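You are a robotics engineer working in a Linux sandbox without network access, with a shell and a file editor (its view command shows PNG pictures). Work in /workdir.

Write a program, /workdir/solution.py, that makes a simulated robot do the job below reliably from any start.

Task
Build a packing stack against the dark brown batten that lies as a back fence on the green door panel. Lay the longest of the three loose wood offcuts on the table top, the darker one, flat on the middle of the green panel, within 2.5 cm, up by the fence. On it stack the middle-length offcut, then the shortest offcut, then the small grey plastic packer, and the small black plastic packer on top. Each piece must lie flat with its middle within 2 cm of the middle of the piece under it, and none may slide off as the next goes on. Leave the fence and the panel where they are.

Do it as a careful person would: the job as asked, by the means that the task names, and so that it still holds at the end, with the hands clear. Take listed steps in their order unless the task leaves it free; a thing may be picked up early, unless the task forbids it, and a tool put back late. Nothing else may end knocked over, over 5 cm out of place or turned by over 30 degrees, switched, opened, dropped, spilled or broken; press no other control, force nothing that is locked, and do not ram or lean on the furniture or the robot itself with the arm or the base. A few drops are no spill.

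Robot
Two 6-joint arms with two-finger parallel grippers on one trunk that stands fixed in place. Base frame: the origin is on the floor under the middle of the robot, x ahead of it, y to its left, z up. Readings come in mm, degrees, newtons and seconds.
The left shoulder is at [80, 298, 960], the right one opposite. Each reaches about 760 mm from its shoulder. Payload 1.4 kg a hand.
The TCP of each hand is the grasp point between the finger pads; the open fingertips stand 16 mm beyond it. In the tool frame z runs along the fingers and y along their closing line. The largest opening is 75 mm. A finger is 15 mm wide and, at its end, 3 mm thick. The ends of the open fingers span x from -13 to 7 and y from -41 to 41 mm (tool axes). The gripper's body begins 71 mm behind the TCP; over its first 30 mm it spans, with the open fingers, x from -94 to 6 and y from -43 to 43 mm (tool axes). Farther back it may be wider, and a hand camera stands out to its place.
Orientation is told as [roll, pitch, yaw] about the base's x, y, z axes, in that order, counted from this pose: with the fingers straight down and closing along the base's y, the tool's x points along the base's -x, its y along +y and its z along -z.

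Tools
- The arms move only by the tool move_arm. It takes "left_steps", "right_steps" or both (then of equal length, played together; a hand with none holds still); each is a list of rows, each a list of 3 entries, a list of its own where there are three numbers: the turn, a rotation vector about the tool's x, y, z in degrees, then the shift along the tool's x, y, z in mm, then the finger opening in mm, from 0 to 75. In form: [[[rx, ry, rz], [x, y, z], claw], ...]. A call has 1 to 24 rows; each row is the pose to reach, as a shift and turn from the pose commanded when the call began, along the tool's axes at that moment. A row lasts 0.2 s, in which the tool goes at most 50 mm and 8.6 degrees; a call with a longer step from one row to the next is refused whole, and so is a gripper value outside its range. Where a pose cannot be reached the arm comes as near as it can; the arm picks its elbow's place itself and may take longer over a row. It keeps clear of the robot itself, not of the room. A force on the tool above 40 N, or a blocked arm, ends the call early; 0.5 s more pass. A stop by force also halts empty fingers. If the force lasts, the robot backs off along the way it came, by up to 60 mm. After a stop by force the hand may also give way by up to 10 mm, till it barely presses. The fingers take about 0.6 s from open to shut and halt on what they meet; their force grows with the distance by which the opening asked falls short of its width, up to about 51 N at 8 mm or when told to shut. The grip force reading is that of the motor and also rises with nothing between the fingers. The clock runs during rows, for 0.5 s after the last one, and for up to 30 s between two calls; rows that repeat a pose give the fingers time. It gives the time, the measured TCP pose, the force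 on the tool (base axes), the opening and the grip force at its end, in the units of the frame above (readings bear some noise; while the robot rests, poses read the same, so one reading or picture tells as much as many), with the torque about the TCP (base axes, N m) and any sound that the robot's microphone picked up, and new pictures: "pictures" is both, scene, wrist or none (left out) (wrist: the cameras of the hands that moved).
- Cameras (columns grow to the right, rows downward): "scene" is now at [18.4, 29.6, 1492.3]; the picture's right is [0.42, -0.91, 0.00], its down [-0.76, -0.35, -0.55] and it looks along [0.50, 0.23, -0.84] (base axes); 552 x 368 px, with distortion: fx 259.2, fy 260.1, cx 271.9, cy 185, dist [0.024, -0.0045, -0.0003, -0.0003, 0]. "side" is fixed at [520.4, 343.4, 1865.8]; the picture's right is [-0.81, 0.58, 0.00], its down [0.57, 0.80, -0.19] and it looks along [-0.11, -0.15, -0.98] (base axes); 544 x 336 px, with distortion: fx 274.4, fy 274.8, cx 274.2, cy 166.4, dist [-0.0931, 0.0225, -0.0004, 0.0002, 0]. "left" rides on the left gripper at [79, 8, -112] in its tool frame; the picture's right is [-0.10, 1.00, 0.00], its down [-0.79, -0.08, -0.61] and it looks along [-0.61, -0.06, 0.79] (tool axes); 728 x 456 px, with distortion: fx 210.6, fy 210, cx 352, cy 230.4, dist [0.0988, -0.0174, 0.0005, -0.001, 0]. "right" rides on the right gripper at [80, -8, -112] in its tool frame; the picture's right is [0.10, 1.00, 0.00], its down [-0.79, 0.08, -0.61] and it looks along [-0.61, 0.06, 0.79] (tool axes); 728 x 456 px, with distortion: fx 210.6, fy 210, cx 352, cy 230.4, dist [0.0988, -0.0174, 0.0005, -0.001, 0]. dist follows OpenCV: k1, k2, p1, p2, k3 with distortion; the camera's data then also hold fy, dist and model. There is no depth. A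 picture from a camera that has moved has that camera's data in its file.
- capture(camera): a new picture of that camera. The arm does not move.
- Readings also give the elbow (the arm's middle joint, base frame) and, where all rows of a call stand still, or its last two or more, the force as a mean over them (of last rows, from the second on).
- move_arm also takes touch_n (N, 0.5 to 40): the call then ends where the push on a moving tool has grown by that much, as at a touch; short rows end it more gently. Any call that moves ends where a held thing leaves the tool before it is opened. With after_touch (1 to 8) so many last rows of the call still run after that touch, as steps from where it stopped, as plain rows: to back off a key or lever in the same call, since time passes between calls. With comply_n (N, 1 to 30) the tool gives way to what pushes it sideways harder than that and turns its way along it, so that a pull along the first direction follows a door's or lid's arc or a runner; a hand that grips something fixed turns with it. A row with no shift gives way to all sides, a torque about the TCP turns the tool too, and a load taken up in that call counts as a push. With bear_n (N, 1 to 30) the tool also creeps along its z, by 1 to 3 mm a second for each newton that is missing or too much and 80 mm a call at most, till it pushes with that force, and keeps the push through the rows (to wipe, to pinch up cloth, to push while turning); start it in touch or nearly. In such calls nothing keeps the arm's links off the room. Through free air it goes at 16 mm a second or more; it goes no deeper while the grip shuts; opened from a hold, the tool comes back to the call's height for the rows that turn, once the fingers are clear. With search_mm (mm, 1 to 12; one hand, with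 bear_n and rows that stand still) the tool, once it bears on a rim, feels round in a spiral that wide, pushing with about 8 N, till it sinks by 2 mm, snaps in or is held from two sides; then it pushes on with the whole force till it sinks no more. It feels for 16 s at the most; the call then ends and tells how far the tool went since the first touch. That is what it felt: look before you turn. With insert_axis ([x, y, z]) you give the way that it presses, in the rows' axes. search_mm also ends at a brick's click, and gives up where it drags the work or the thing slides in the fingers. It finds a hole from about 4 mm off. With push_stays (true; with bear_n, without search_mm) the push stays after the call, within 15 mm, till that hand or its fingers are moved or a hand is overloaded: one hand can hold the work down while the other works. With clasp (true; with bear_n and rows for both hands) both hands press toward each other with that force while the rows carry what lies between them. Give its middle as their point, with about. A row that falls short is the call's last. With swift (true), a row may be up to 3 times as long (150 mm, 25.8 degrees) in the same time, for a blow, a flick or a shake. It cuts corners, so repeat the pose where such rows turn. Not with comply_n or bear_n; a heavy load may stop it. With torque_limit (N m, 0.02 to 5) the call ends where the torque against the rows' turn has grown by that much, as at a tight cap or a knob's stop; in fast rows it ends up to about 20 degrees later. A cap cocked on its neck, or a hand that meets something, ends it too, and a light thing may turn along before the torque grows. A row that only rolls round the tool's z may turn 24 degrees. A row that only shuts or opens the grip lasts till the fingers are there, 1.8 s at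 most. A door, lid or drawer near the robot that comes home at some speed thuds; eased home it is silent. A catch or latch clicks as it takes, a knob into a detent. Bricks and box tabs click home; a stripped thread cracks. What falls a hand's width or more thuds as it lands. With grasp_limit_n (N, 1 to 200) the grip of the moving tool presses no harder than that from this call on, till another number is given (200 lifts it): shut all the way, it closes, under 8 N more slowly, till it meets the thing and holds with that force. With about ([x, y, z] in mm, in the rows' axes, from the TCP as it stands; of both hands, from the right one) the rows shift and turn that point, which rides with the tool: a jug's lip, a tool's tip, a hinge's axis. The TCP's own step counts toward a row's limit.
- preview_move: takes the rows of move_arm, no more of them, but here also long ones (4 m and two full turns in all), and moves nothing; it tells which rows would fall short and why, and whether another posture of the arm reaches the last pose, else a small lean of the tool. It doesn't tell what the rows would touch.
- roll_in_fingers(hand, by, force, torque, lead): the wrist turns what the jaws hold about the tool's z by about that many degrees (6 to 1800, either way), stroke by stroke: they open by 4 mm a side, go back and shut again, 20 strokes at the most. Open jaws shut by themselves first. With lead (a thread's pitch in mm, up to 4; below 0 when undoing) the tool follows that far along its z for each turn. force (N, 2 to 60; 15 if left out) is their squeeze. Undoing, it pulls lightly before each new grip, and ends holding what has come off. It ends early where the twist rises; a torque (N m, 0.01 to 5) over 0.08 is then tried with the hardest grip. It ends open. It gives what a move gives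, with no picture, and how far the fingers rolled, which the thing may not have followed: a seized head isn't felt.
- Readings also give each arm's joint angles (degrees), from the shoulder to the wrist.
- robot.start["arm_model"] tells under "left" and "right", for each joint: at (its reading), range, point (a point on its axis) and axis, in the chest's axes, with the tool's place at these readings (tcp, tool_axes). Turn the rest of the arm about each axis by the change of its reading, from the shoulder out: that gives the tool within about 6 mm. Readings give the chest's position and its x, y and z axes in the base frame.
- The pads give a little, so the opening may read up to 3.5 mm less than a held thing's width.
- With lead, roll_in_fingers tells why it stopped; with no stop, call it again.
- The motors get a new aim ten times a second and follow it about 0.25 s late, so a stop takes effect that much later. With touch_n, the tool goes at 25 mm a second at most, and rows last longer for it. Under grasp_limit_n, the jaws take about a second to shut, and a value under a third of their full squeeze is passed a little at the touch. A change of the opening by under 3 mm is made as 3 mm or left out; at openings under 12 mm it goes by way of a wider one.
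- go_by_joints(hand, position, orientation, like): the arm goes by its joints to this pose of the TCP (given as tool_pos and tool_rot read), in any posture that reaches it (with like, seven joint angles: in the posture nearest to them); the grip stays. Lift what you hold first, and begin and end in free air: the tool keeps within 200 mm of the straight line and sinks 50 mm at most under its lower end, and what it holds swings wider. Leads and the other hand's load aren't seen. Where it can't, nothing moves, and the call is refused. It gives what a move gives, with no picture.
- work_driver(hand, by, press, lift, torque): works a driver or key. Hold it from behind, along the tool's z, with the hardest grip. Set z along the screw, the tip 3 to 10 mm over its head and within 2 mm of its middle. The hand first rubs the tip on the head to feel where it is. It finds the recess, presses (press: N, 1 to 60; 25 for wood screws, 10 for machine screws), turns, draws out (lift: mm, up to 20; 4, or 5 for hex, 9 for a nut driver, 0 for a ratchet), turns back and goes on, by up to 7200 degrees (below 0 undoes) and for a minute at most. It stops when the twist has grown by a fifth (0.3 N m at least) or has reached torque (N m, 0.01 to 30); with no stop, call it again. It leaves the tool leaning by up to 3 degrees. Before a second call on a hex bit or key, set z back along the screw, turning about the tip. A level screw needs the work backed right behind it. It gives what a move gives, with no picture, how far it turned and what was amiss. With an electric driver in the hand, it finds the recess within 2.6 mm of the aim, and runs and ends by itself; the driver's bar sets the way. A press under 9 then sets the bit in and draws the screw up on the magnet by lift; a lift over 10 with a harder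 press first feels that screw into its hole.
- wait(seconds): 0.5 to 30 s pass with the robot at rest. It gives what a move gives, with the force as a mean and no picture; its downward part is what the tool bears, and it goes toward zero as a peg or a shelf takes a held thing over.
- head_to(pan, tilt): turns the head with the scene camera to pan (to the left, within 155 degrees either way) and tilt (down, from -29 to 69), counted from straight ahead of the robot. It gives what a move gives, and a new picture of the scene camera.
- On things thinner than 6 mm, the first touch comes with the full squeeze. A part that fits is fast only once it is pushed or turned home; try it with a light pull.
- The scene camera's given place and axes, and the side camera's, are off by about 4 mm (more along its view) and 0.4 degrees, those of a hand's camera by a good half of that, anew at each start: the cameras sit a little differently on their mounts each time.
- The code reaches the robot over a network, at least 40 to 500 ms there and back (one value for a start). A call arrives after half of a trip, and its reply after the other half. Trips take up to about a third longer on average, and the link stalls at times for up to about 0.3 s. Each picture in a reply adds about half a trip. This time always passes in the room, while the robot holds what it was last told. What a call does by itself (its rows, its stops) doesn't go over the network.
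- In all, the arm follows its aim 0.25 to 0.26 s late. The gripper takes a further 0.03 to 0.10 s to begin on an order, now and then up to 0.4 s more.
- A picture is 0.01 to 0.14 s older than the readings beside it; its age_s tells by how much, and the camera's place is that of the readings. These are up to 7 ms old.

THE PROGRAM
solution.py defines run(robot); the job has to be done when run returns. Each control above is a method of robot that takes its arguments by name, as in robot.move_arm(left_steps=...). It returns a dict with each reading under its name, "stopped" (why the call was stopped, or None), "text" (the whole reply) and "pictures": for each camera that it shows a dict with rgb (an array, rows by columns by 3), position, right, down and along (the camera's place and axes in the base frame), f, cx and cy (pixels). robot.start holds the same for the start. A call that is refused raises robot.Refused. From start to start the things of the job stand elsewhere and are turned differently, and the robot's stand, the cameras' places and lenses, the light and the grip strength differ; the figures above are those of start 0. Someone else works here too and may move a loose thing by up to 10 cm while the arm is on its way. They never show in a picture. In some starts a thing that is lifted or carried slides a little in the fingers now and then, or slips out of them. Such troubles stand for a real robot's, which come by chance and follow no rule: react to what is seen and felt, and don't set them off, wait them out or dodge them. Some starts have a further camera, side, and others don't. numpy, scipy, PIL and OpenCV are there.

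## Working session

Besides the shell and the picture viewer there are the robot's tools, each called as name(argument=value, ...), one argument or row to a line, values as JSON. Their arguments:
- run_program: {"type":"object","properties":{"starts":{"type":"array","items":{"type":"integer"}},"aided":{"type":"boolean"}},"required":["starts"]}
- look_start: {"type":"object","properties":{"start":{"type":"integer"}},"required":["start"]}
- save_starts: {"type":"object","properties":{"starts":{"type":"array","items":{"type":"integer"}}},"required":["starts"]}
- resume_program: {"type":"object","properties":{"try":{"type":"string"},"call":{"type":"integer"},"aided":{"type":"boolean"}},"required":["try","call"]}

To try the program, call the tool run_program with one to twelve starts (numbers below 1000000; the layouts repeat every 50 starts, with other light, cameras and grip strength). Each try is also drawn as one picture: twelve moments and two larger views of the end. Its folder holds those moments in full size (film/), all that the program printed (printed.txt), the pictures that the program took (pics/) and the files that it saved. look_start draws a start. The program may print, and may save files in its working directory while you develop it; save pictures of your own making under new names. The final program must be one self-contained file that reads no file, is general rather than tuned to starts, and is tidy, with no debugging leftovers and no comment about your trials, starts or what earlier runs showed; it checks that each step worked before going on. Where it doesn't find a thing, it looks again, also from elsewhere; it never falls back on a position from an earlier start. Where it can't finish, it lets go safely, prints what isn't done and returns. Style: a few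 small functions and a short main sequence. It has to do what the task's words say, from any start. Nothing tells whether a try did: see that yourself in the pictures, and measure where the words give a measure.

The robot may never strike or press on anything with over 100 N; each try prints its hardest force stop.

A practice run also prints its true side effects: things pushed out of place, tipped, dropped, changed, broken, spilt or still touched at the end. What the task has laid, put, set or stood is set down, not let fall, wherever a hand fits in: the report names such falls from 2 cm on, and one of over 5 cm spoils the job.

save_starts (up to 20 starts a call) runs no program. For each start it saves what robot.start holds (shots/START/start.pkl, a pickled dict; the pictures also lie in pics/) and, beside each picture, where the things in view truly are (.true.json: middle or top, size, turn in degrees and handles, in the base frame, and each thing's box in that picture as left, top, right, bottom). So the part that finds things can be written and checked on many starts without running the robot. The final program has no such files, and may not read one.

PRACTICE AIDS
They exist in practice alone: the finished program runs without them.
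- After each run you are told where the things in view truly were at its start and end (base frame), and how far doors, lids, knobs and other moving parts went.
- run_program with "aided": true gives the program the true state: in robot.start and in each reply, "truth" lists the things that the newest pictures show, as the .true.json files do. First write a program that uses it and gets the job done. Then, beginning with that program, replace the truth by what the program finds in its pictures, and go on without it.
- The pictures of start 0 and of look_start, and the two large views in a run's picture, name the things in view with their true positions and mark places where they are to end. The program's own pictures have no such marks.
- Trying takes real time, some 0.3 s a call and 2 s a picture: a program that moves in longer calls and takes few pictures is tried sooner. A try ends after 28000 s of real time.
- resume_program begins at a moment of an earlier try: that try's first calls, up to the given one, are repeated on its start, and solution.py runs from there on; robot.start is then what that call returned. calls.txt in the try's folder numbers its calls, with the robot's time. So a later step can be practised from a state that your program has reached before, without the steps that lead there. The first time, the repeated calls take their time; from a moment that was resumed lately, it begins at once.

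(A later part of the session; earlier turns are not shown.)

```bash
cd /workdir/dev; cat job.py
```

```text
# ---- What lies where ----

GRID_LO, GRID = np.array([-200.0, -1000]), (800, 1000)  # the corner and the cells of the height map
LAYS = np.array([  # ways to lay a piece on the one under it: along, across, turned, price; the dear ones are for reach
    (0, 0, 0, 0), (6, 0, 0, 4), (-6, 0, 0, 4), (0, 5, 0, 9), (0, -5, 0, 9), (0, 0, 25, 16), (0, 0, -25, 16),
    (0, 5, 7, 18), (0, 5, -7, 18), (0, -5, 7, 18), (0, -5, -7, 18), (0, 0, 45, 23), (0, 0, -45, 23)])


def sole(kind):
    """Points on a piece's underside."""
    return np.array([[x, y, -0.5] for x in np.linspace(-0.5, 0.5, 21) for y in (-0.5, 0, 0.5)]) * kind.size


def on_edge(kind):
    return kind.size[2] > kind.size[1]


def on_bench(T, kind):
    return T[2, 3] < TABLE + kind.size[2] / 2 + 2


def height_under(heights, points):
    i, j = np.moveaxis(((points[..., :2] - GRID_LO) / RES + 0.5).astype(int).clip(0, np.array(GRID) - 1), -1, 0)
    return heights[i, j]


def clearance(heights, poses, cloud, sag=0):
    """How far the lowest of the points stays above what lies under it, for each pose."""
    points = apply(poses, cloud)
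    return (points[..., 2] - sag - height_under(heights, points)).min(-1)


class Scene:
    """The panel, the pieces and the other things, in the frame of the bench's map."""

    def __init__(self, head):
        self.panel = find_panel(head)
        self.bench = Bench(head, self.panel)
        self.pieces, self.seen_in, self.others = {}, {}, None
        self.lifted, self.vain = set(), []  # the pieces that have been held; poses at which a piece was not got
        self.packers_told = False
        self.learn(head)

    def learn(self, view):
        if view.placed:
            self.bench.learn(view, self.boxes())

    def boxes(self, without=None):
        """The pose and size of the panel, the fence and each known piece."""
        pieces = [(T, KINDS[name].size) for name, T in self.pieces.items() if name != without]
        return [(self.panel @ P, size) for P, size in PANEL_PARTS] + pieces

    def known(self, name):
        return name in self.pieces or ON_EDGE.get(name) in self.pieces

    def missing(self):
        return [name for name in ORDER if not self.known(name)]

    def find_others(self, head):
        """Mark where pots, tins and the like hide the bench."""
        self.bench.grain(head, self.boxes())
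        self.others = cv2.morphologyEx(np.uint8(head.other), cv2.MORPH_OPEN, np.ones((20, 20)))

    def find_all(self, views):
        """Search fresh views for the pieces that are missing, and check the known ones against them."""
        self.find_missing(views)
        for name in sorted(self.pieces, key=lambda n: -self.pieces[n][2, 3]):
            if self.topmost(name) == name:
                self.pieces[name], score = fit_piece(views, self.pieces[name], KINDS[name], self.boxes(name))
                note('check', name, self.pieces[name][:3, 3], score)  #dbg
                if score < SURE[name]:
                    del self.pieces[name]
                    self.packers_told &= KINDS[name] is not PACKER
                    self.find_missing(views)
        self.seen_in |= dict.fromkeys(self.pieces, views)
        self.packers_told = self.packers_told or self.tell_packers(views)
        self.find_others(views[0])

    def find_missing(self, views):
        """Search for the pieces that are missing, the plainest to see first."""
        for name in ["grey packer", "black packer", "short offcut", "block", "long offcut", "middle offcut"]:
            if not self.known(name):
                rank, form, T = self.search(views, name)
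                note('find_all', form, T[:3, 3], heading(T), np.degrees(np.arccos(T[2, 2].clip(0, 1))), rank)  #dbg
                if rank > 0:
                    self.pieces[form] = T

    def search(self, views, name):
        """The rank, form and pose of the best match. A piece that has been held may lie on something, or on edge."""
        held, found = name in self.lifted, []
        tops = {round(T[2, 3] + size[2] / 2) for T, size in self.boxes() if T[2, 3] > TABLE + 20}
        levels = [TABLE] + (sorted(tops | {TABLE + 8, TABLE + PANEL[2]}) if held else [])
        for form in [name, ON_EDGE[name]] if held and name in ON_EDGE else [name]:
            for level in levels:
                found += [(self.rank(views[0], form, T, score, held), form, T)
                          for T, score in self.matches(views, form, level)]
                best = max(found, key=lambda f: f[0])
                if best[0] > 1.2:
                    return best
        return best

    def matches(self, views, name, level):
        """Likely poses of a piece on a level, with their likeness: all over the bench, or higher up near the panel."""
        kind, others, middle = KINDS[name], self.boxes(), self.panel[:2, 3]
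        lo, hi = self.bench.lo, self.bench.hi - [110, 0]
        if level > TABLE:
            lo, hi = np.maximum(middle - 200, lo + 30), middle + 200
        for T in candidates(views, kind, level, lo, hi, [box for box in others if box[0][2, 3] > level]):
            for spread in [(4, 4, 3), (5, 5, 3), (2, 2, 1)] if level > TABLE else []:
                T = self.at_rest(name, fit_piece(views, T, kind, others, spread)[0])
            yield fit_piece(views, T, kind, others)

    def rank(self, head, name, T, score, held):
        """A match's likeness, lowered for each reason to doubt it; 0 where it does not count."""
        kind = KINDS[name]
        if any(KINDS[twin] is kind and norm((P - T)[:2, 3]) < 25 for twin, P in self.pieces.items()):
            score *= 0.65
        bare = on_bench(T, kind) and self.bench.shows_bare(head, (T, kind.size), self.boxes()) > 0.75
        if score < SURE[name] or bare and held:  # the map may have taken in a piece that was never held
            return 0
        return score * 0.8 ** sum([bare, not on_bench(T, kind), *(norm((P - T)[:3, 3]) < 30 for P in self.vain)])

    def at_rest(self, name, T):
        """The pose in which a piece at this place and heading rests on what lies under it."""
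        kind, flat = KINDS[name], frame([*T[:2, 3], 0], [0, 0, heading(T)])
        points = sole(kind) * [0.95, 0.85, 1]
        ground = height_under(self.heights(name, 0), apply(flat, points))
        plane = np.c_[np.ones(len(points)), points[:, :2]]
        z, dx, dy = linprog([1, 0, 0], -plane, -ground, bounds=[(0, None), (-1, 1), (-1, 1)]).x
        tilt = np.degrees(np.arctan([dy, -dx, 0])) * (ground.max() > z + 1)
        return flat @ frame([0, 0, z], tilt) @ frame([0, 0, kind.size[2] / 2])

    def tell_packers(self, views):
        """The grey packer shows lighter and a little greener than the black one. Gives whether both were seen."""
        grey, black = ORDER[3:]
        if grey not in self.pieces or black not in self.pieces or self.lies_right(grey):
            return False
        top = [[x, y, 5] for x in range(-28, 29, 4) for y in (-12, 12)]
        tops = np.array([apply(self.pieces[name], top) for name in (grey, black)])
        shades = [np.median(view.colours(tops), axis=1) @ [-4.67, 10.33, -4.67]
                  for view in views if view.shows(tops, self.boxes()).mean(1).min() > 0.8]
        note('shades', [round(float(a - b), 2) for a, b in shades])  #dbg
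        if sum(a - b for a, b in shades) < 0:
            self.pieces[grey], self.pieces[black] = self.pieces[black], self.pieces[grey]
        return bool(shades)

    def spot(self, view, name, least, limit=np.inf, reach=120):
        """Update a piece's pose from a view. It has to show with the least likeness, within a limit of where it was."""
        kind, old, others = KINDS[name], self.pieces[name], self.boxes(name)
        views = self.seen_in[name][-5:] + [view]
        here = fit_piece(views, old, kind, others, (3, 2, 1.5) if len(views) > 1 else (5, 3, 2))[0]
        found = [(here, fit_piece([view], here, kind, others, (1, 1, 0.5))[1], views)]
        if on_bench(old, kind):
            for T in candidates([view], kind, TABLE, old[:2, 3] - reach, old[:2, 3] + reach, others):
                T, score = fit_piece([view], T, kind, others)
                if norm((T - here)[:2, 3]) > 15 or abs(T[:3, 0] @ old[:3, 1]) > 0.15:
                    bare = self.bench.shows_bare(view, (T, kind.size), self.boxes() if len(views) > 1 else others)
                    found.append((T, score * (1 - bare) - 0.2, [view]))
        T, score, self.seen_in[name] = max(found, key=lambda f: f[1])
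        note('spot', name, (T - old)[:3, 3], heading(T), [round(float(f[1]), 2) for f in found])  #dbg
        if score < least or norm((T - old)[:3, 3]) > limit:
            raise Trouble(f"the {name} is not seen where it should be")
        self.pieces[name] = T @ turn(2, 180 * (T[:3, 0] @ old[:3, 0] < 0))
        self.learn(view)

    def heights(self, without, margin, walls=True):
        """A map of how high things stand, each grown by a margin. The back of the bench, with its tins, is high."""
        heights = np.full(GRID, TABLE, np.float32)
        i, j = np.rint((self.bench.lo - GRID_LO) / RES).astype(int)
        k, m = np.add(self.others.shape, [i, j])
        heights[i:k, j:m] = TABLE + 70.0 * self.others
        heights[k - 65:] = TABLE + 135
        if walls:
            heights[:, m:] = TABLE + 900
        boxes = [apply(T, outline(size, 2, 0)).reshape(-1, 3) for T, size in self.boxes(without)]
        for corners in sorted(boxes, key=lambda box: box[:, 2].max()):
            cells = np.rint((corners[:, 1::-1] - GRID_LO[::-1]) / RES).astype(np.int32)
            cv2.fillConvexPoly(heights, cv2.convexHull(cells), float(corners[:, 2].max()))
        return cv2.dilate(heights, cv2.getStructuringElement(cv2.MORPH_ELLIPSE, (int(margin / RES) * 2 + 1,) * 2))

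    def bare(self, name, spots, margin):
        """Which of the spots are free bench top for a piece."""
        inside = apply(spots, sole(KINDS[name]))[..., :2].min(-2) > self.bench.lo - 10
        return (clearance(self.heights(name, margin), spots, sole(KINDS[name])) > -1) & inside.all(-1)

    def goals(self, name):
        """Poses in which a piece lies right, with their costs. The stack stands a finger's room from the fence."""
        place = ORDER.index(name)
        under = self.pieces[ORDER[place - 1]] if place else self.panel @ frame([0, 4, 0])
        level = TABLE + PANEL[2] + sum(KINDS[n].size[2] for n in ORDER[:place])
        middle = frame([*under[:2, 3], level + KINDS[name].size[2] / 2], [0, 0, heading(under)])
        poses = middle @ frame(LAYS[:, :3] * [1, 1, 0]) @ turn(2, LAYS[:, 2])
        return np.concatenate([poses, poses @ turn(2, 180)]), np.tile(LAYS[:, 3], 2)

    def lies_right(self, name):
        """Whether a piece and all before it lie flat on the middle of what is under them, the lower ones square."""
        place = ORDER.index(name)
        if name not in self.pieces or place and not self.lies_right(ORDER[place - 1]):
            return False
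        off = inv(self.goals(name)[0][0]) @ self.pieces[name]
        centred = np.hypot(off[0, 3], 1.4 * off[1, 3]) < 14 and abs(off[2, 3]) < 3
        return centred and abs(off[0, 0]) > (0.98 if place < 2 else 0.6) and off[2, 2] > 0.998

    def topmost(self, name):
        """The highest of the pieces that are piled on this one, or else this one."""
        T, half = self.pieces[name], np.divide(KINDS[name].size, 2)
        for other in sorted(set(self.pieces) - {name, "block"}):
            points = apply(inv(T) @ self.pieces[other], sole(KINDS[other])) - [0, 0, half[2]]
            if self.pieces[other][2, 3] > T[2, 3] + 5 and (abs(points) < [*half[:2] - 4, 7]).all(1).any():
                return self.topmost(other)
        return name


# ---- Planning ----

PAD = frame([2, 0, -9])  # the TCP, from the part of the pads that grips a flat piece
FINGER = [(15, -7, 4), (4, -14, 7), (-8, -22, 9), (-20, -30, 13), (-32, -38, 19), (-56, -48, 29)]  # z, back, thickness
BODY = np.concatenate([(outline(size, count) + middle).reshape(-1, 3) for size, count, middle in [
    ((116, 100, 40), 4, (-44, 0, -86)), ((50, 56, 50), 2, (80, 0, -118)), ((110, 110, 130), 3, (-44, 0, -200))]])
LEANS = frame(turn=[[a, 0, 0] for a in (0, 3, -3, 6, -6, 10, -10, 15, -15)] + [[0, a, 0] for a in (3, -3, 7, -7)])


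def hand_cloud(opening):
    """Points on the outside of the hand, in the tool frame."""
    fingers = [(x, side * (opening / 2 + y), z)
               for side in (1, -1) for z, back, thick in FINGER for x in (back, 5) for y in (0, thick)]
    return np.concatenate([fingers, BODY])


def grips_for(kind):
    """Tool poses, in a piece's frame, that take it across its width; with the cost of each."""
    length, _, height = kind.size
    tilts = [-30, -20, -10, 0, 10, 20, 30, 37, 43]
    along, flip, tilt = (a.ravel() for a in np.meshgrid([0, -0.22, 0.22], [0, 180], tilts))
    tips = 7 * np.cos(np.radians(tilt)) + 6 * np.sin(np.radians(abs(tilt)))
    place = frame(np.c_[along * length, 0 * along, tips + (2 if kind is PACKER else 4) - height / 2])
    return place @ turn(2, flip) @ turn(1, 180 - tilt) @ PAD, 5 * abs(along) + (tilt / 28) ** 2


def presses_for(kind, toward, ways):
    """Tool poses, in a piece's frame, that point the shut fingers `toward` it and hook its far edge or rest on it.

    With them comes the cost of each for drawing the piece in each of the given directions."""
    hook, flip, tilt = (a.ravel() for a in np.meshgrid([1, 0], [90, -90], [10, 25, 35, 43, 50, 56]))
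    side = round(toward / 90)
    tip = np.outer(hook, [kind.size[side % 2] / 2 + 8, 0, 2 - kind.size[2]]) + [0, 0, kind.size[2] / 2]
    pointing = np.where(hook, 90 * side, toward)
    tools = turn(2, pointing) @ frame(tip) @ turn(1, 180 - tilt) @ turn(2, flip) @ frame([1, 0, -15])
    askew = abs((ways[:, None] - pointing) % 360 - 180)
    costs = (tilt / 45) ** 2 + np.where(hook, (askew / 25) ** 4, 3 + (askew / 70) ** 2)
    return tools, np.where(hook & ((askew > 40) | on_edge(kind)), np.inf, costs)


def gripped(T):
    """A piece's pose in the tool frame once the fingers have centred and squared it."""
    T = frame(turn=np.degrees(np.cross(T[:3, 1], [0, np.sign(T[1, 1]), 0]))) @ T
    T[1, 3] = 0
    return T


def strain(hand, tools):
    """A cost that grows as the joints near their stops, and is infinite beyond them."""
    q = joints(hand.side, hand.corrected(tools, -1))
    room = np.minimum(q - LOWER_STOPS, UPPER_STOPS - q) / [10, 10, 26, 10, 10, 14]
    return np.where(room.min(-1) > 0, 6 * ((1 - room).clip(0) ** 2).sum(-1), np.inf)


def options(hand, heights, kind, spots, grips, slacks, leans=LEANS[:1], give=2.5, sag=0):
    """For a piece at each spot and each grip on it: the cost, and the best tool pose and finger opening.

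    `slacks` are the openings to try, each with its price. The piece may lean, which rocks an edge of it up: `give` is
    the rock that costs one unit. `sag` is the slope by which the hand sinks behind its fingertips when it presses."""
    rock = abs(leans[:, None, 2, :2]) @ kind.size[:2] / 2
< truncated lines 276-380 >
..., 0] for a in ways)
        note('aim', cost, tool[:3, 3], opening)  #dbg
        if not np.isfinite(cost):
            raise Trouble(f"no room for the hand at the {self.name}")
        return tool, opening

    def destination(self, hand, grip):
        """Where a piece held in this grip goes next: onto the stack, or to a free spot."""
        cost, goal = self.stacking(hand, grip[None])
        if cost[0] > 7:
            self.prepare()
            costs = self.putting(hand, self.spots, grip[None], LEANS[:5])[0][:, 0] + np.minimum(self.rest, 60)
            if costs.min() <= cost[0]:
                return self.spots[costs.argmin()]
        return goal[0]


# ---- The job ----

def smoothed(need):
    """A gentle detour that covers what is needed at each point of a path."""
    return uniform_filter1d(maximum_filter1d(need.clip(0), 7), 5)


class Job:
    """The robot at work: what it knows of the scene, what it holds, and its steps."""

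    def __init__(self, robot):
        self.robot, self.scene = robot, None
        self.hands = [Hand(robot, side) for side in SHOULDER]
        self.holder = self.load = self.grip = None  # the hand that holds a piece, the piece, and the tool's pose on it
        self.handled, self.close_views = None, []  # the piece last gone for, and a look at its place after trouble
        self.surveys = self.setbacks = 0
        self.begun = self.surveyed = False

    @property
    def due(self):
        """The first piece that does not yet lie right."""
        return next((name for name in ORDER if not (self.scene and self.scene.lies_right(name))), None)

    def attempt(self, action, *arguments, tries=1):
        """Run an action till it goes through; gives whether it did."""
        for _ in range(tries):
            try:
                action(*arguments)
                return True
            except (Trouble, self.robot.Refused, ValueError, cv2.error) as trouble:
                print(trouble)
                note('TROUBLE', trouble, '' if isinstance(trouble, Trouble) else _tb.format_exc())  #dbg
        return False

    def look(self, hand):
        return self.place(hand, hand.picture())

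    def place(self, hand, view):
        """Place a hand's picture by the bench's grain, which tells where the hand truly is."""
        boxes = self.scene.boxes()
        for reach, spread in ((24, [6, 6, 5, 2.5, 2.5, 2.5]), (6, [2, 2, 2, .8, .8, .8]), (3, [1, 1, 1, .4, .4, .4])):
            match = self.scene.bench.register(view, boxes, hand.pose[:3, 3], reach, spread)
        note('look', hand.side, match, hand.pose[:3, 3], (view.T @ inv(hand.eye) - hand.pose)[:3, 3], (view.T @ inv(hand.eye) - hand.reading)[:3, 3], apart(view.T @ inv(hand.eye), hand.reading)[1])  #dbg
        if match > 0.15:
            hand.pose = view.T @ inv(hand.eye)
        view.T, view.placed = hand.pose @ hand.eye, match > 0.25
        return view

    def travel(self, hand, target, mm=30):
        """Go to a pose by the joints, just high enough over what lies on the way and clear of the wall."""
        cloud = hand_cloud(max(hand.opening, hand.width))
        if self.holder is hand:
            cloud = np.concatenate([cloud, apply(inv(self.grip), sole(KINDS[self.load]))])
        start, target = hand.pose, within_reach(hand.side, target)
        ends = joints(hand.side, np.array([start, target]))
        path = tool_at(hand.side, np.linspace(*ends, int(abs(ends[1] - ends[0]).max() / 2) + 3))
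        path[:, 2, 3] = np.linspace(start[2, 3], target[2, 3], len(path))
        path = within_reach(hand.side, path)
        if self.scene:
            path[:, 1, 3] -= smoothed(apply(path, cloud)[..., 1].max(1) + 20 - self.scene.bench.hi[1])
            path[:, 2, 3] += smoothed(34 - clearance(self.scene.heights(self.load, 24, walls=False), path, cloud))
        hand.send(within_reach(hand.side, hand.corrected(np.array([*path[::2], path[-1], target]), -1)), mm)

    def park(self, hand):
        """Lift a hand clear and fold its arm out of the head's view."""
        if joints(hand.side, hand.reading)[1] > -25:
            hand.rise(50)
            self.travel(hand, tool_at(hand.side, [5 * hand.outward, -35, 82, 45, 0, 0]), 40)

    def look_with_head(self, pan):
        """A placed picture from the head. Till the work has begun, the scene is made anew from it."""
        view = View(self.robot.head_to(pan=pan, tilt=58)["pictures"]["scene"])
        if not self.begun:
            self.scene = Scene(view)
        self.scene.find_others(view)
        for reach in (8, 3) if self.begun else ():
            self.scene.bench.register(view, self.scene.boxes(), view.T[:3, 3], reach, [2, 2, 2, .3, .3, .3])
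        return view

    def look_from_above(self, hand, y):
        """Two placed pictures from a hand high over the bench."""
        hand.opening, views, readings = 75, [], []
        for x, z in ((300, 1070), (470, 1050)):
            self.travel(hand, frame([x, y, z], [0, 160, 0]), 40)
            views.append(hand.picture())
            readings.append(hand.reading)
        if hand.eye is hand.given_eye:
            hand.calibrate(views)
        for view, reading in zip(views, readings):
            hand.reading = reading
            view.T = hand.pose @ hand.eye
            self.place(hand, view)
            if not self.begun:
                self.scene.learn(view)
        self.park(hand)
        return views

    def survey(self):
        """Look over the bench with the head and both hands, each time from other places, and find everything on it."""
        inward = (0, 110, -50)[self.surveys % 3]
        self.surveys += 1
        for hand in self.hands:
            self.park(hand)
        views, scene = [self.look_with_head(inward / 10)], self.scene
        for hand in self.hands:
            views += self.look_from_above(hand, hand.outward * (264 - inward))
        views += self.close_views if self.begun else []
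        scene.panel = fit(views, scene.panel, PANEL_PARTS, [3, 3, 1], scene.boxes()[2:])
        scene.find_all(views)
        if not self.begun:  # map the grain once more, now without the pieces
            scene.bench.total = scene.bench.weight = 0
            for view in views:
                scene.learn(view)
        self.surveyed = True
        note('panel', scene.panel[:3, 3], heading(scene.panel), 'bench', scene.bench.lo, scene.bench.hi)  #dbg
        if scene.missing():
            raise Trouble(f"the {scene.missing()[0]} is nowhere in sight")

    def approach(self, plan, move):
        """Bring the hand just over a piece, looking on the way that it stays put. Gives the pose to go down to."""
        hand, (_, width, thickness) = move.hand, plan.kind.size
        tool, hand.opening = plan.aim(move)
        self.travel(hand, raised(tool, thickness + 50))
        for height in (22, 7):
            self.scene.spot(self.look(hand), plan.name, 0.45 - 0.07 * min(self.setbacks, 2), 14)
            tool, hand.opening = plan.aim(move)
            hand.settle(raised(tool, thickness + height), 2.5 if hand.opening > width + 12 else 1.5)
        return tool

    def take(self, plan, move):
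        """Grip a piece, with the fingertips just off what it lies on, and lift it."""
        hand, name, kind = move.hand, plan.name, plan.kind
        tool = self.approach(plan, move)
        hand.settle(raised(tool, 3), 3, 2, 8)
        T, view = self.scene.pieces[name], self.look(hand)
        if view.placed:
            self.scene.spot(view, name, 0.25, 10)
        hand.settle(raised(tool, 0 if on_bench(T, kind) else 1.5), 1.5, 4, 8)
        note('grasp at', (hand.pose - tool)[:3, 3], apart(hand.pose, tool)[1])  #dbg
        if (hand.pose - tool)[2, 3] > kind.size[2] / 2:
            raise Trouble(f"the fingers do not get down beside the {name}")
        if on_bench(T, kind):
            hand.relax()
        hand.set_opening(0)
        note('width', hand.width)  #dbg
        if not -5 < hand.width - kind.size[1] < 3:
            raise Trouble(f"the fingers missed the {name}")
        self.holder, self.load, self.grip, self.setbacks = hand, name, inv(gripped(inv(hand.pose) @ T)), 0
        self.scene.lifted.add(name)
        hand.rise(30)

    def lost_load(self):
        return self.holder.width < KINDS[self.load].size[1] - 8

    def look_at_load(self):
        """Look with the hand that holds a piece, and see whether the piece has sunk or tipped in the fingers."""
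        hand, name, kind = self.holder, self.load, KINDS[self.load]
        if self.lost_load():
            raise Trouble(f"the {name} slipped out")
        self.scene.pieces[name] = hand.pose @ inv(self.grip)
        view = self.look(hand)
        T = hand.pose @ inv(self.grip)
        (_, stayed), (F, slid) = (fit_piece([view], T, kind, (), spread, (2, 4)) for spread in ((0.4, 0.3), (3, 3)))
        note('load', (inv(T) @ F)[2, 3], rotation_vector(inv(T) @ F)[1], stayed, slid)  #dbg
        self.scene.pieces[name] = F if slid > max(stayed + 0.25, 0.7) and F[2, 3] < T[2, 3] + 2 else T
        self.grip = inv(self.scene.pieces[name]) @ hand.pose
        self.scene.learn(view)

    def put(self, plan):
        """Carry the held piece to the stack, or to a spot where it can be taken anew, and set it down."""
        hand, name = self.holder, self.load
        self.look_at_load()
        end = plan.destination(hand, self.grip)
        note('destination', end[:3, 3], heading(end))  #dbg
        above = np.clip(30 - clearance(self.scene.heights(name, 24), end, sole(plan.kind)), 38, 65)
        tool, opening = plan.only(plan.putting(hand, end[None], self.grip[None], LEANS))
        self.travel(hand, raised(tool, above), 22)
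        for heights in ((above - 12, 18), (6,)):
            self.look_at_load()
            tool, opening = plan.only(plan.putting(hand, end[None], self.grip[None], LEANS))
            for height in heights:
                hand.settle(raised(tool, height), 1.8 if height < 20 else 4)
                if norm((hand.pose - tool)[:2, 3]) > 7:
                    raise Trouble(f"the {name} does not get over its place")
        hand.settle(tool, 1.5, 3, 6)
        note('release at', (hand.pose - tool)[:3, 3], apart(hand.pose, tool)[1], hand.bears)  #dbg
        if (hand.pose - tool)[2, 3] > 15:
            raise Trouble(f"the {name} does not get down to its place")
        self.scene.pieces[name] = frame([*(hand.pose @ inv(self.grip))[:2, 3], end[2, 3]], [0, 0, heading(end)])
        self.scene.seen_in[name] = []
        self.release(opening)
        self.scene.spot(self.look(hand), name, 0.55, 30)
        note('LAID', name, self.scene.pieces[name][:3, 3], self.scene.lies_right(name))  #dbg

    def release(self, opening):
        hand, self.holder, self.load = self.holder, None, None
        hand.relax()
        hand.set_opening(opening)
        hand.rise(65)

    def slide(self, plan, move):
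        """Press the shut fingertips on a piece and draw it along. That rolls a piece on edge over."""
        hand, name, kind = move.hand, plan.name, plan.kind
        tool = self.approach(plan, move)
        start = self.scene.pieces[name]
        way, level = (move.end - start)[:3, 3], start[2, 3] + max(kind.size[2] / 2 + 4, 14)
        hand.send([raised(hand.command, level - hand.pose[2, 3] - hand.reach ** 2 / 12000)], 8)  # softer farther out
        note('pressed', (hand.pose - tool)[:3, 3], 'way', way, 'lead', (hand.command - hand.reading)[:3, 3])  #dbg
        for _ in range(2):
            hand.send([frame((way - (hand.pose - tool)[:3, 3]) * [1, 1, 0]) @ hand.command], 10)
        note('pulled', (hand.pose - tool)[:3, 3], apart(hand.pose, tool)[1])  #dbg
        self.scene.pieces[name], self.scene.seen_in[name] = frame([*(hand.pose - tool)[:2, 3], 0]) @ start, []
        hand.relax()
        hand.rise(80)
        if on_edge(kind):
            del self.scene.pieces[name]
        else:
            self.scene.spot(self.look(hand), name, 0.8, reach=max(120, norm(way) + 20))

    def go_for(self, due, doubt):
        """Take or slide the piece that is due, or first one that lies on it or stands on edge."""
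        name = self.scene.topmost(next((form for form in ON_EDGE.values() if form in self.scene.pieces), due))
        self.handled, self.close_views, self.surveyed = name, [], False
        plan = Plan(self.scene, self.hands, name, name == due, doubt)
        move = plan.first_move()
        if not np.isfinite(move.cost):
            raise Trouble(f"no way to reach the {name}")
        self.begun = True
        for hand in self.hands:
            if hand is not move.hand:
                self.park(hand)
        if move.end is None:
            self.take(plan, move)
        else:
            self.slide(plan, move)

    def step(self, due, doubt):
        """Do the next thing toward getting the piece that is due onto the stack. With none due, look the stack over."""
        if self.holder:
            self.put(Plan(self.scene, self.hands, self.load, self.load == due and self.setbacks < 2, doubt))
        elif due and self.scene and not self.scene.missing():
            self.go_for(due, doubt)
        else:
            self.handled = None
            self.survey()

    def recover(self):
        """After trouble: keep hold of what is still held, or else forget where the piece was; back away and look."""
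        self.setbacks += 1
        if self.holder and self.lost_load():
            self.scene.pieces.pop(self.load, None)
            self.holder = self.load = None
        if self.handled and self.handled in self.scene.pieces and not self.holder:
            self.scene.vain.append(self.scene.pieces.pop(self.handled))
        for hand in self.hands:
            if hand.pose[2, 3] < TABLE + 170:
                hand.relax()
                if hand is not self.holder and hand.width > hand.opening + 5:
                    hand.set_opening(min(hand.width + 8, 75))
                hand.rise(np.clip(TABLE + 120 - hand.pose[2, 3], 30, 90))
                if self.scene and not self.holder:
                    self.close_views = [self.look(hand)]

    def leave(self):
        """Set down what is still held, and take the hands away."""
        if self.holder:
            hand, kind = self.holder, KINDS[self.load]
            gap = clearance(self.scene.heights(self.load, 0), hand.pose @ inv(self.grip), sole(kind))
            hand.settle(raised(hand.pose, -gap))
            self.release(kind.size[1] + 12)
        for hand in self.hands:
            self.park(hand)


def run(robot):
    job, troubles = Job(robot), Counter()
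    for _ in range(90):
        due = job.due
        if due is None and job.surveyed or troubles[due] > 11:
            break
        if not job.attempt(job.step, due, troubles[due]):
            troubles[due] += 1
            job.attempt(job.recover, tries=3)
    job.attempt(job.leave, tries=3)
    print(f"Not done: the {job.due} and what goes on it." if job.due else "The stack is built.")
```

```bash
cd /workdir/dev; sed -n 268,385p job.py
```

```text
def options(hand, heights, kind, spots, grips, slacks, leans=LEANS[:1], give=2.5, sag=0):
    """For a piece at each spot and each grip on it: the cost, and the best tool pose and finger opening.

    `slacks` are the openings to try, each with its price. The piece may lean, which rocks an edge of it up: `give` is
    the rock that costs one unit. `sag` is the slope by which the hand sinks behind its fingertips when it presses."""
    rock = abs(leans[:, None, 2, :2]) @ kind.size[:2] / 2
    tools = raised(spots @ leans[:, None], rock)[:, :, None] @ grips
    costs = (rock[..., None] / give) ** 2 + strain(hand, tools)
    openings, todo = np.zeros(costs.shape), np.isfinite(costs)
    for opening, price in slacks:
        free, cloud = todo.copy(), hand_cloud(opening)
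        free[todo] = clearance(heights, tools[todo], cloud, sag * (15 - cloud[:, 2])) > -3
        costs[free] += price
        openings[free], todo[free] = opening, False
    costs[todo] = np.inf
    best = (costs.argmin(0), *np.indices(costs.shape[1:]))
    return costs[best], tools[best], openings[best]


class Plan:
    """The cheapest way to get a piece onto the stack: at once, by way of a free spot, or after sliding it nearer.

    A piece that is not `due` is only laid aside. `doubt` varies the choice, so that a failure is not repeated."""

    def __init__(self, scene, hands, name, due, doubt):
        self.scene, self.hands, self.name, self.kind, self.due, self.doubt = scene, hands, name, KINDS[name], due, doubt
        self.heights, self.roomy = scene.heights(name, 2), scene.heights(name, 8)
        self.tight = self.heights + 4 * (self.heights > TABLE)
        self.grips, self.prices = grips_for(self.kind)
        self.spots = self.rest = self.onward = None

    def taking(self, hand, spots, grips, leans=LEANS[:1]):
        slacks = [(self.kind.size[1] + slack, price) for slack, price in ((28, 0), (17, 0.8), (9, 3))]
        return options(hand, self.tight, self.kind, spots, grips, slacks, leans, self.kind.size[2] / 10)

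    def putting(self, hand, spots, grips, leans=LEANS[:1]):
        slacks = [(self.kind.size[1] + slack, price) for slack, price in ((16, 0), (9, 0.2), (4, 1))]
        return options(hand, self.heights, self.kind, spots, grips, slacks, leans)

    def pressing(self, hand, spots, grips):
        return options(hand, self.roomy, self.kind, spots, grips, [(0, 0)], sag=0.1)

    def stacking(self, hand, grips):
        """For each grip, the cost of laying the piece on the stack, and the pose to lay it in."""
        if not self.due:
            return np.full(len(grips), np.inf), [None]
        goals, prices = self.scene.goals(self.name)
        prices = np.where(clearance(self.heights, goals, sole(self.kind)) > -8, prices, np.inf)
        costs = self.putting(hand, goals, grips, LEANS)[0] + prices[:, None]
        return costs.min(0), goals[costs.argmin(0)]

    def prepare(self):
        """Scatter free spots over the bench. Find the cost of going on from each spot, and from each grip."""
        bench, z = self.scene.bench, TABLE + self.kind.size[2] / 2
        lo, hi = [*bench.lo + 30, z, 0], [min(bench.lo[0] + 450, 680), bench.hi[1], z, 360]
        places = np.random.default_rng(self.doubt).uniform(lo, hi, (4000, 4))
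        spots = frame(places[:, :3]) @ turn(2, places[:, 3])
        self.spots = spots[self.scene.bare(self.name, spots, 24)][:700]
        direct = [self.stacking(hand, self.grips)[0] + self.prices for hand in self.hands]
        if self.due and not np.isfinite(direct).any():
            raise Trouble(f"neither hand reaches the stack with the {self.name}")
        there = [self.taking(hand, self.spots, self.grips)[0] for hand in self.hands]
        self.rest = 7 + np.min([(t + (d if self.due else 0)).min(1) for t, d in zip(there, direct)], axis=0)
        self.rest += norm((self.spots - self.scene.pieces[self.name])[:, :2, 3], axis=1) / 200
        self.onward = {hand: np.minimum(d, (t + self.rest[:, None]).min(0, initial=np.inf) + self.prices)
                       for hand, t, d in zip(self.hands, there, direct)}

    def first_move(self):
        self.prepare()
        now, moves = self.scene.pieces[self.name], []
        for hand in self.hands:
            costs = self.taking(hand, now[None], self.grips, LEANS[:7])[0][0] + self.onward[hand]
            costs += RNG.uniform(0, self.doubt, len(self.grips))
            moves.append(Move(costs.min(), hand, self.grips[costs.argmin()], None))
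        if on_edge(self.kind):
            moves = list(self.slides(now, heading(now) + np.array([90, -90]), np.array([0, 45])))
        elif min(move.cost for move in moves) > (6 if on_bench(now, self.kind) else 60):
            moves += self.slides(now, np.arange(0, 360, 15), np.arange(0, 201, 20))
        note('moves', self.name, [(round(float(m.cost), 1), m.hand.side, m.end is not None) for m in moves])  #dbg
        return min(moves, key=lambda move: move.cost)

    def slides(self, now, ways, lengths):
        """Each hand's best way to draw the piece straight along, in one of the directions and by one of the lengths."""
        ends = frame(turn(2, ways)[:, None, :3, 0] * lengths[:, None]) @ now
        ends, free = ends.reshape(-1, 4, 4), np.ones(ends.shape[:2], bool)
        free[:, 1:] = self.scene.bare(self.name, ends, 6).reshape(free.shape)[:, 1:]
        cramped = ~self.scene.bare(self.name, ends, 16)
        rest = np.min([(self.taking(hand, ends, self.grips, LEANS[:3])[0] + self.onward[hand]).min(1)
                       for hand in self.hands], axis=0)
        for hand in self.hands:
            out = -apply(inv(now), SHOULDER[hand.side])
            presses, prices = presses_for(self.kind, np.degrees(np.arctan2(out[1], out[0])), ways - heading(now))
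            costs = self.pressing(hand, ends, presses)[0].reshape(free.shape + (-1,)) + prices[:, None]
            costs += RNG.uniform(0, self.doubt, len(presses))
            costs = np.maximum.accumulate(np.where(free[..., None], costs, np.inf), axis=1) + 4 + lengths[:, None] / 100
            costs[:, 0] = np.inf
            nearer = 40 + norm(ends[:, :2, 3] - SHOULDER[hand.side][:2], axis=1) / 10
            costs = costs.reshape(len(ends), -1) + (np.minimum(rest, nearer) + cramped)[:, None]
            end, press = np.unravel_index(costs.argmin(), costs.shape)
            yield Move(costs.min(), hand, presses[press], ends[end])

    def aim(self, move):
        """The tool pose and opening for a move on the piece where it lies now."""
        piece, grip = self.scene.pieces[self.name][None], move.grip[None]
        if move.end is None:
            return self.only(self.taking(move.hand, piece, grip, LEANS[:7]))
        return self.only(self.pressing(move.hand, piece, grip))

    def only(self, ways):
        """The tool pose and opening of a single option, which has to be open."""
        cost, tool, opening = (a[0, 0] for a in ways)
        note('aim', cost, tool[:3, 3], opening)  #dbg
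        if not np.isfinite(cost):
            raise Trouble(f"no room for the hand at the {self.name}")
        return tool, opening
```

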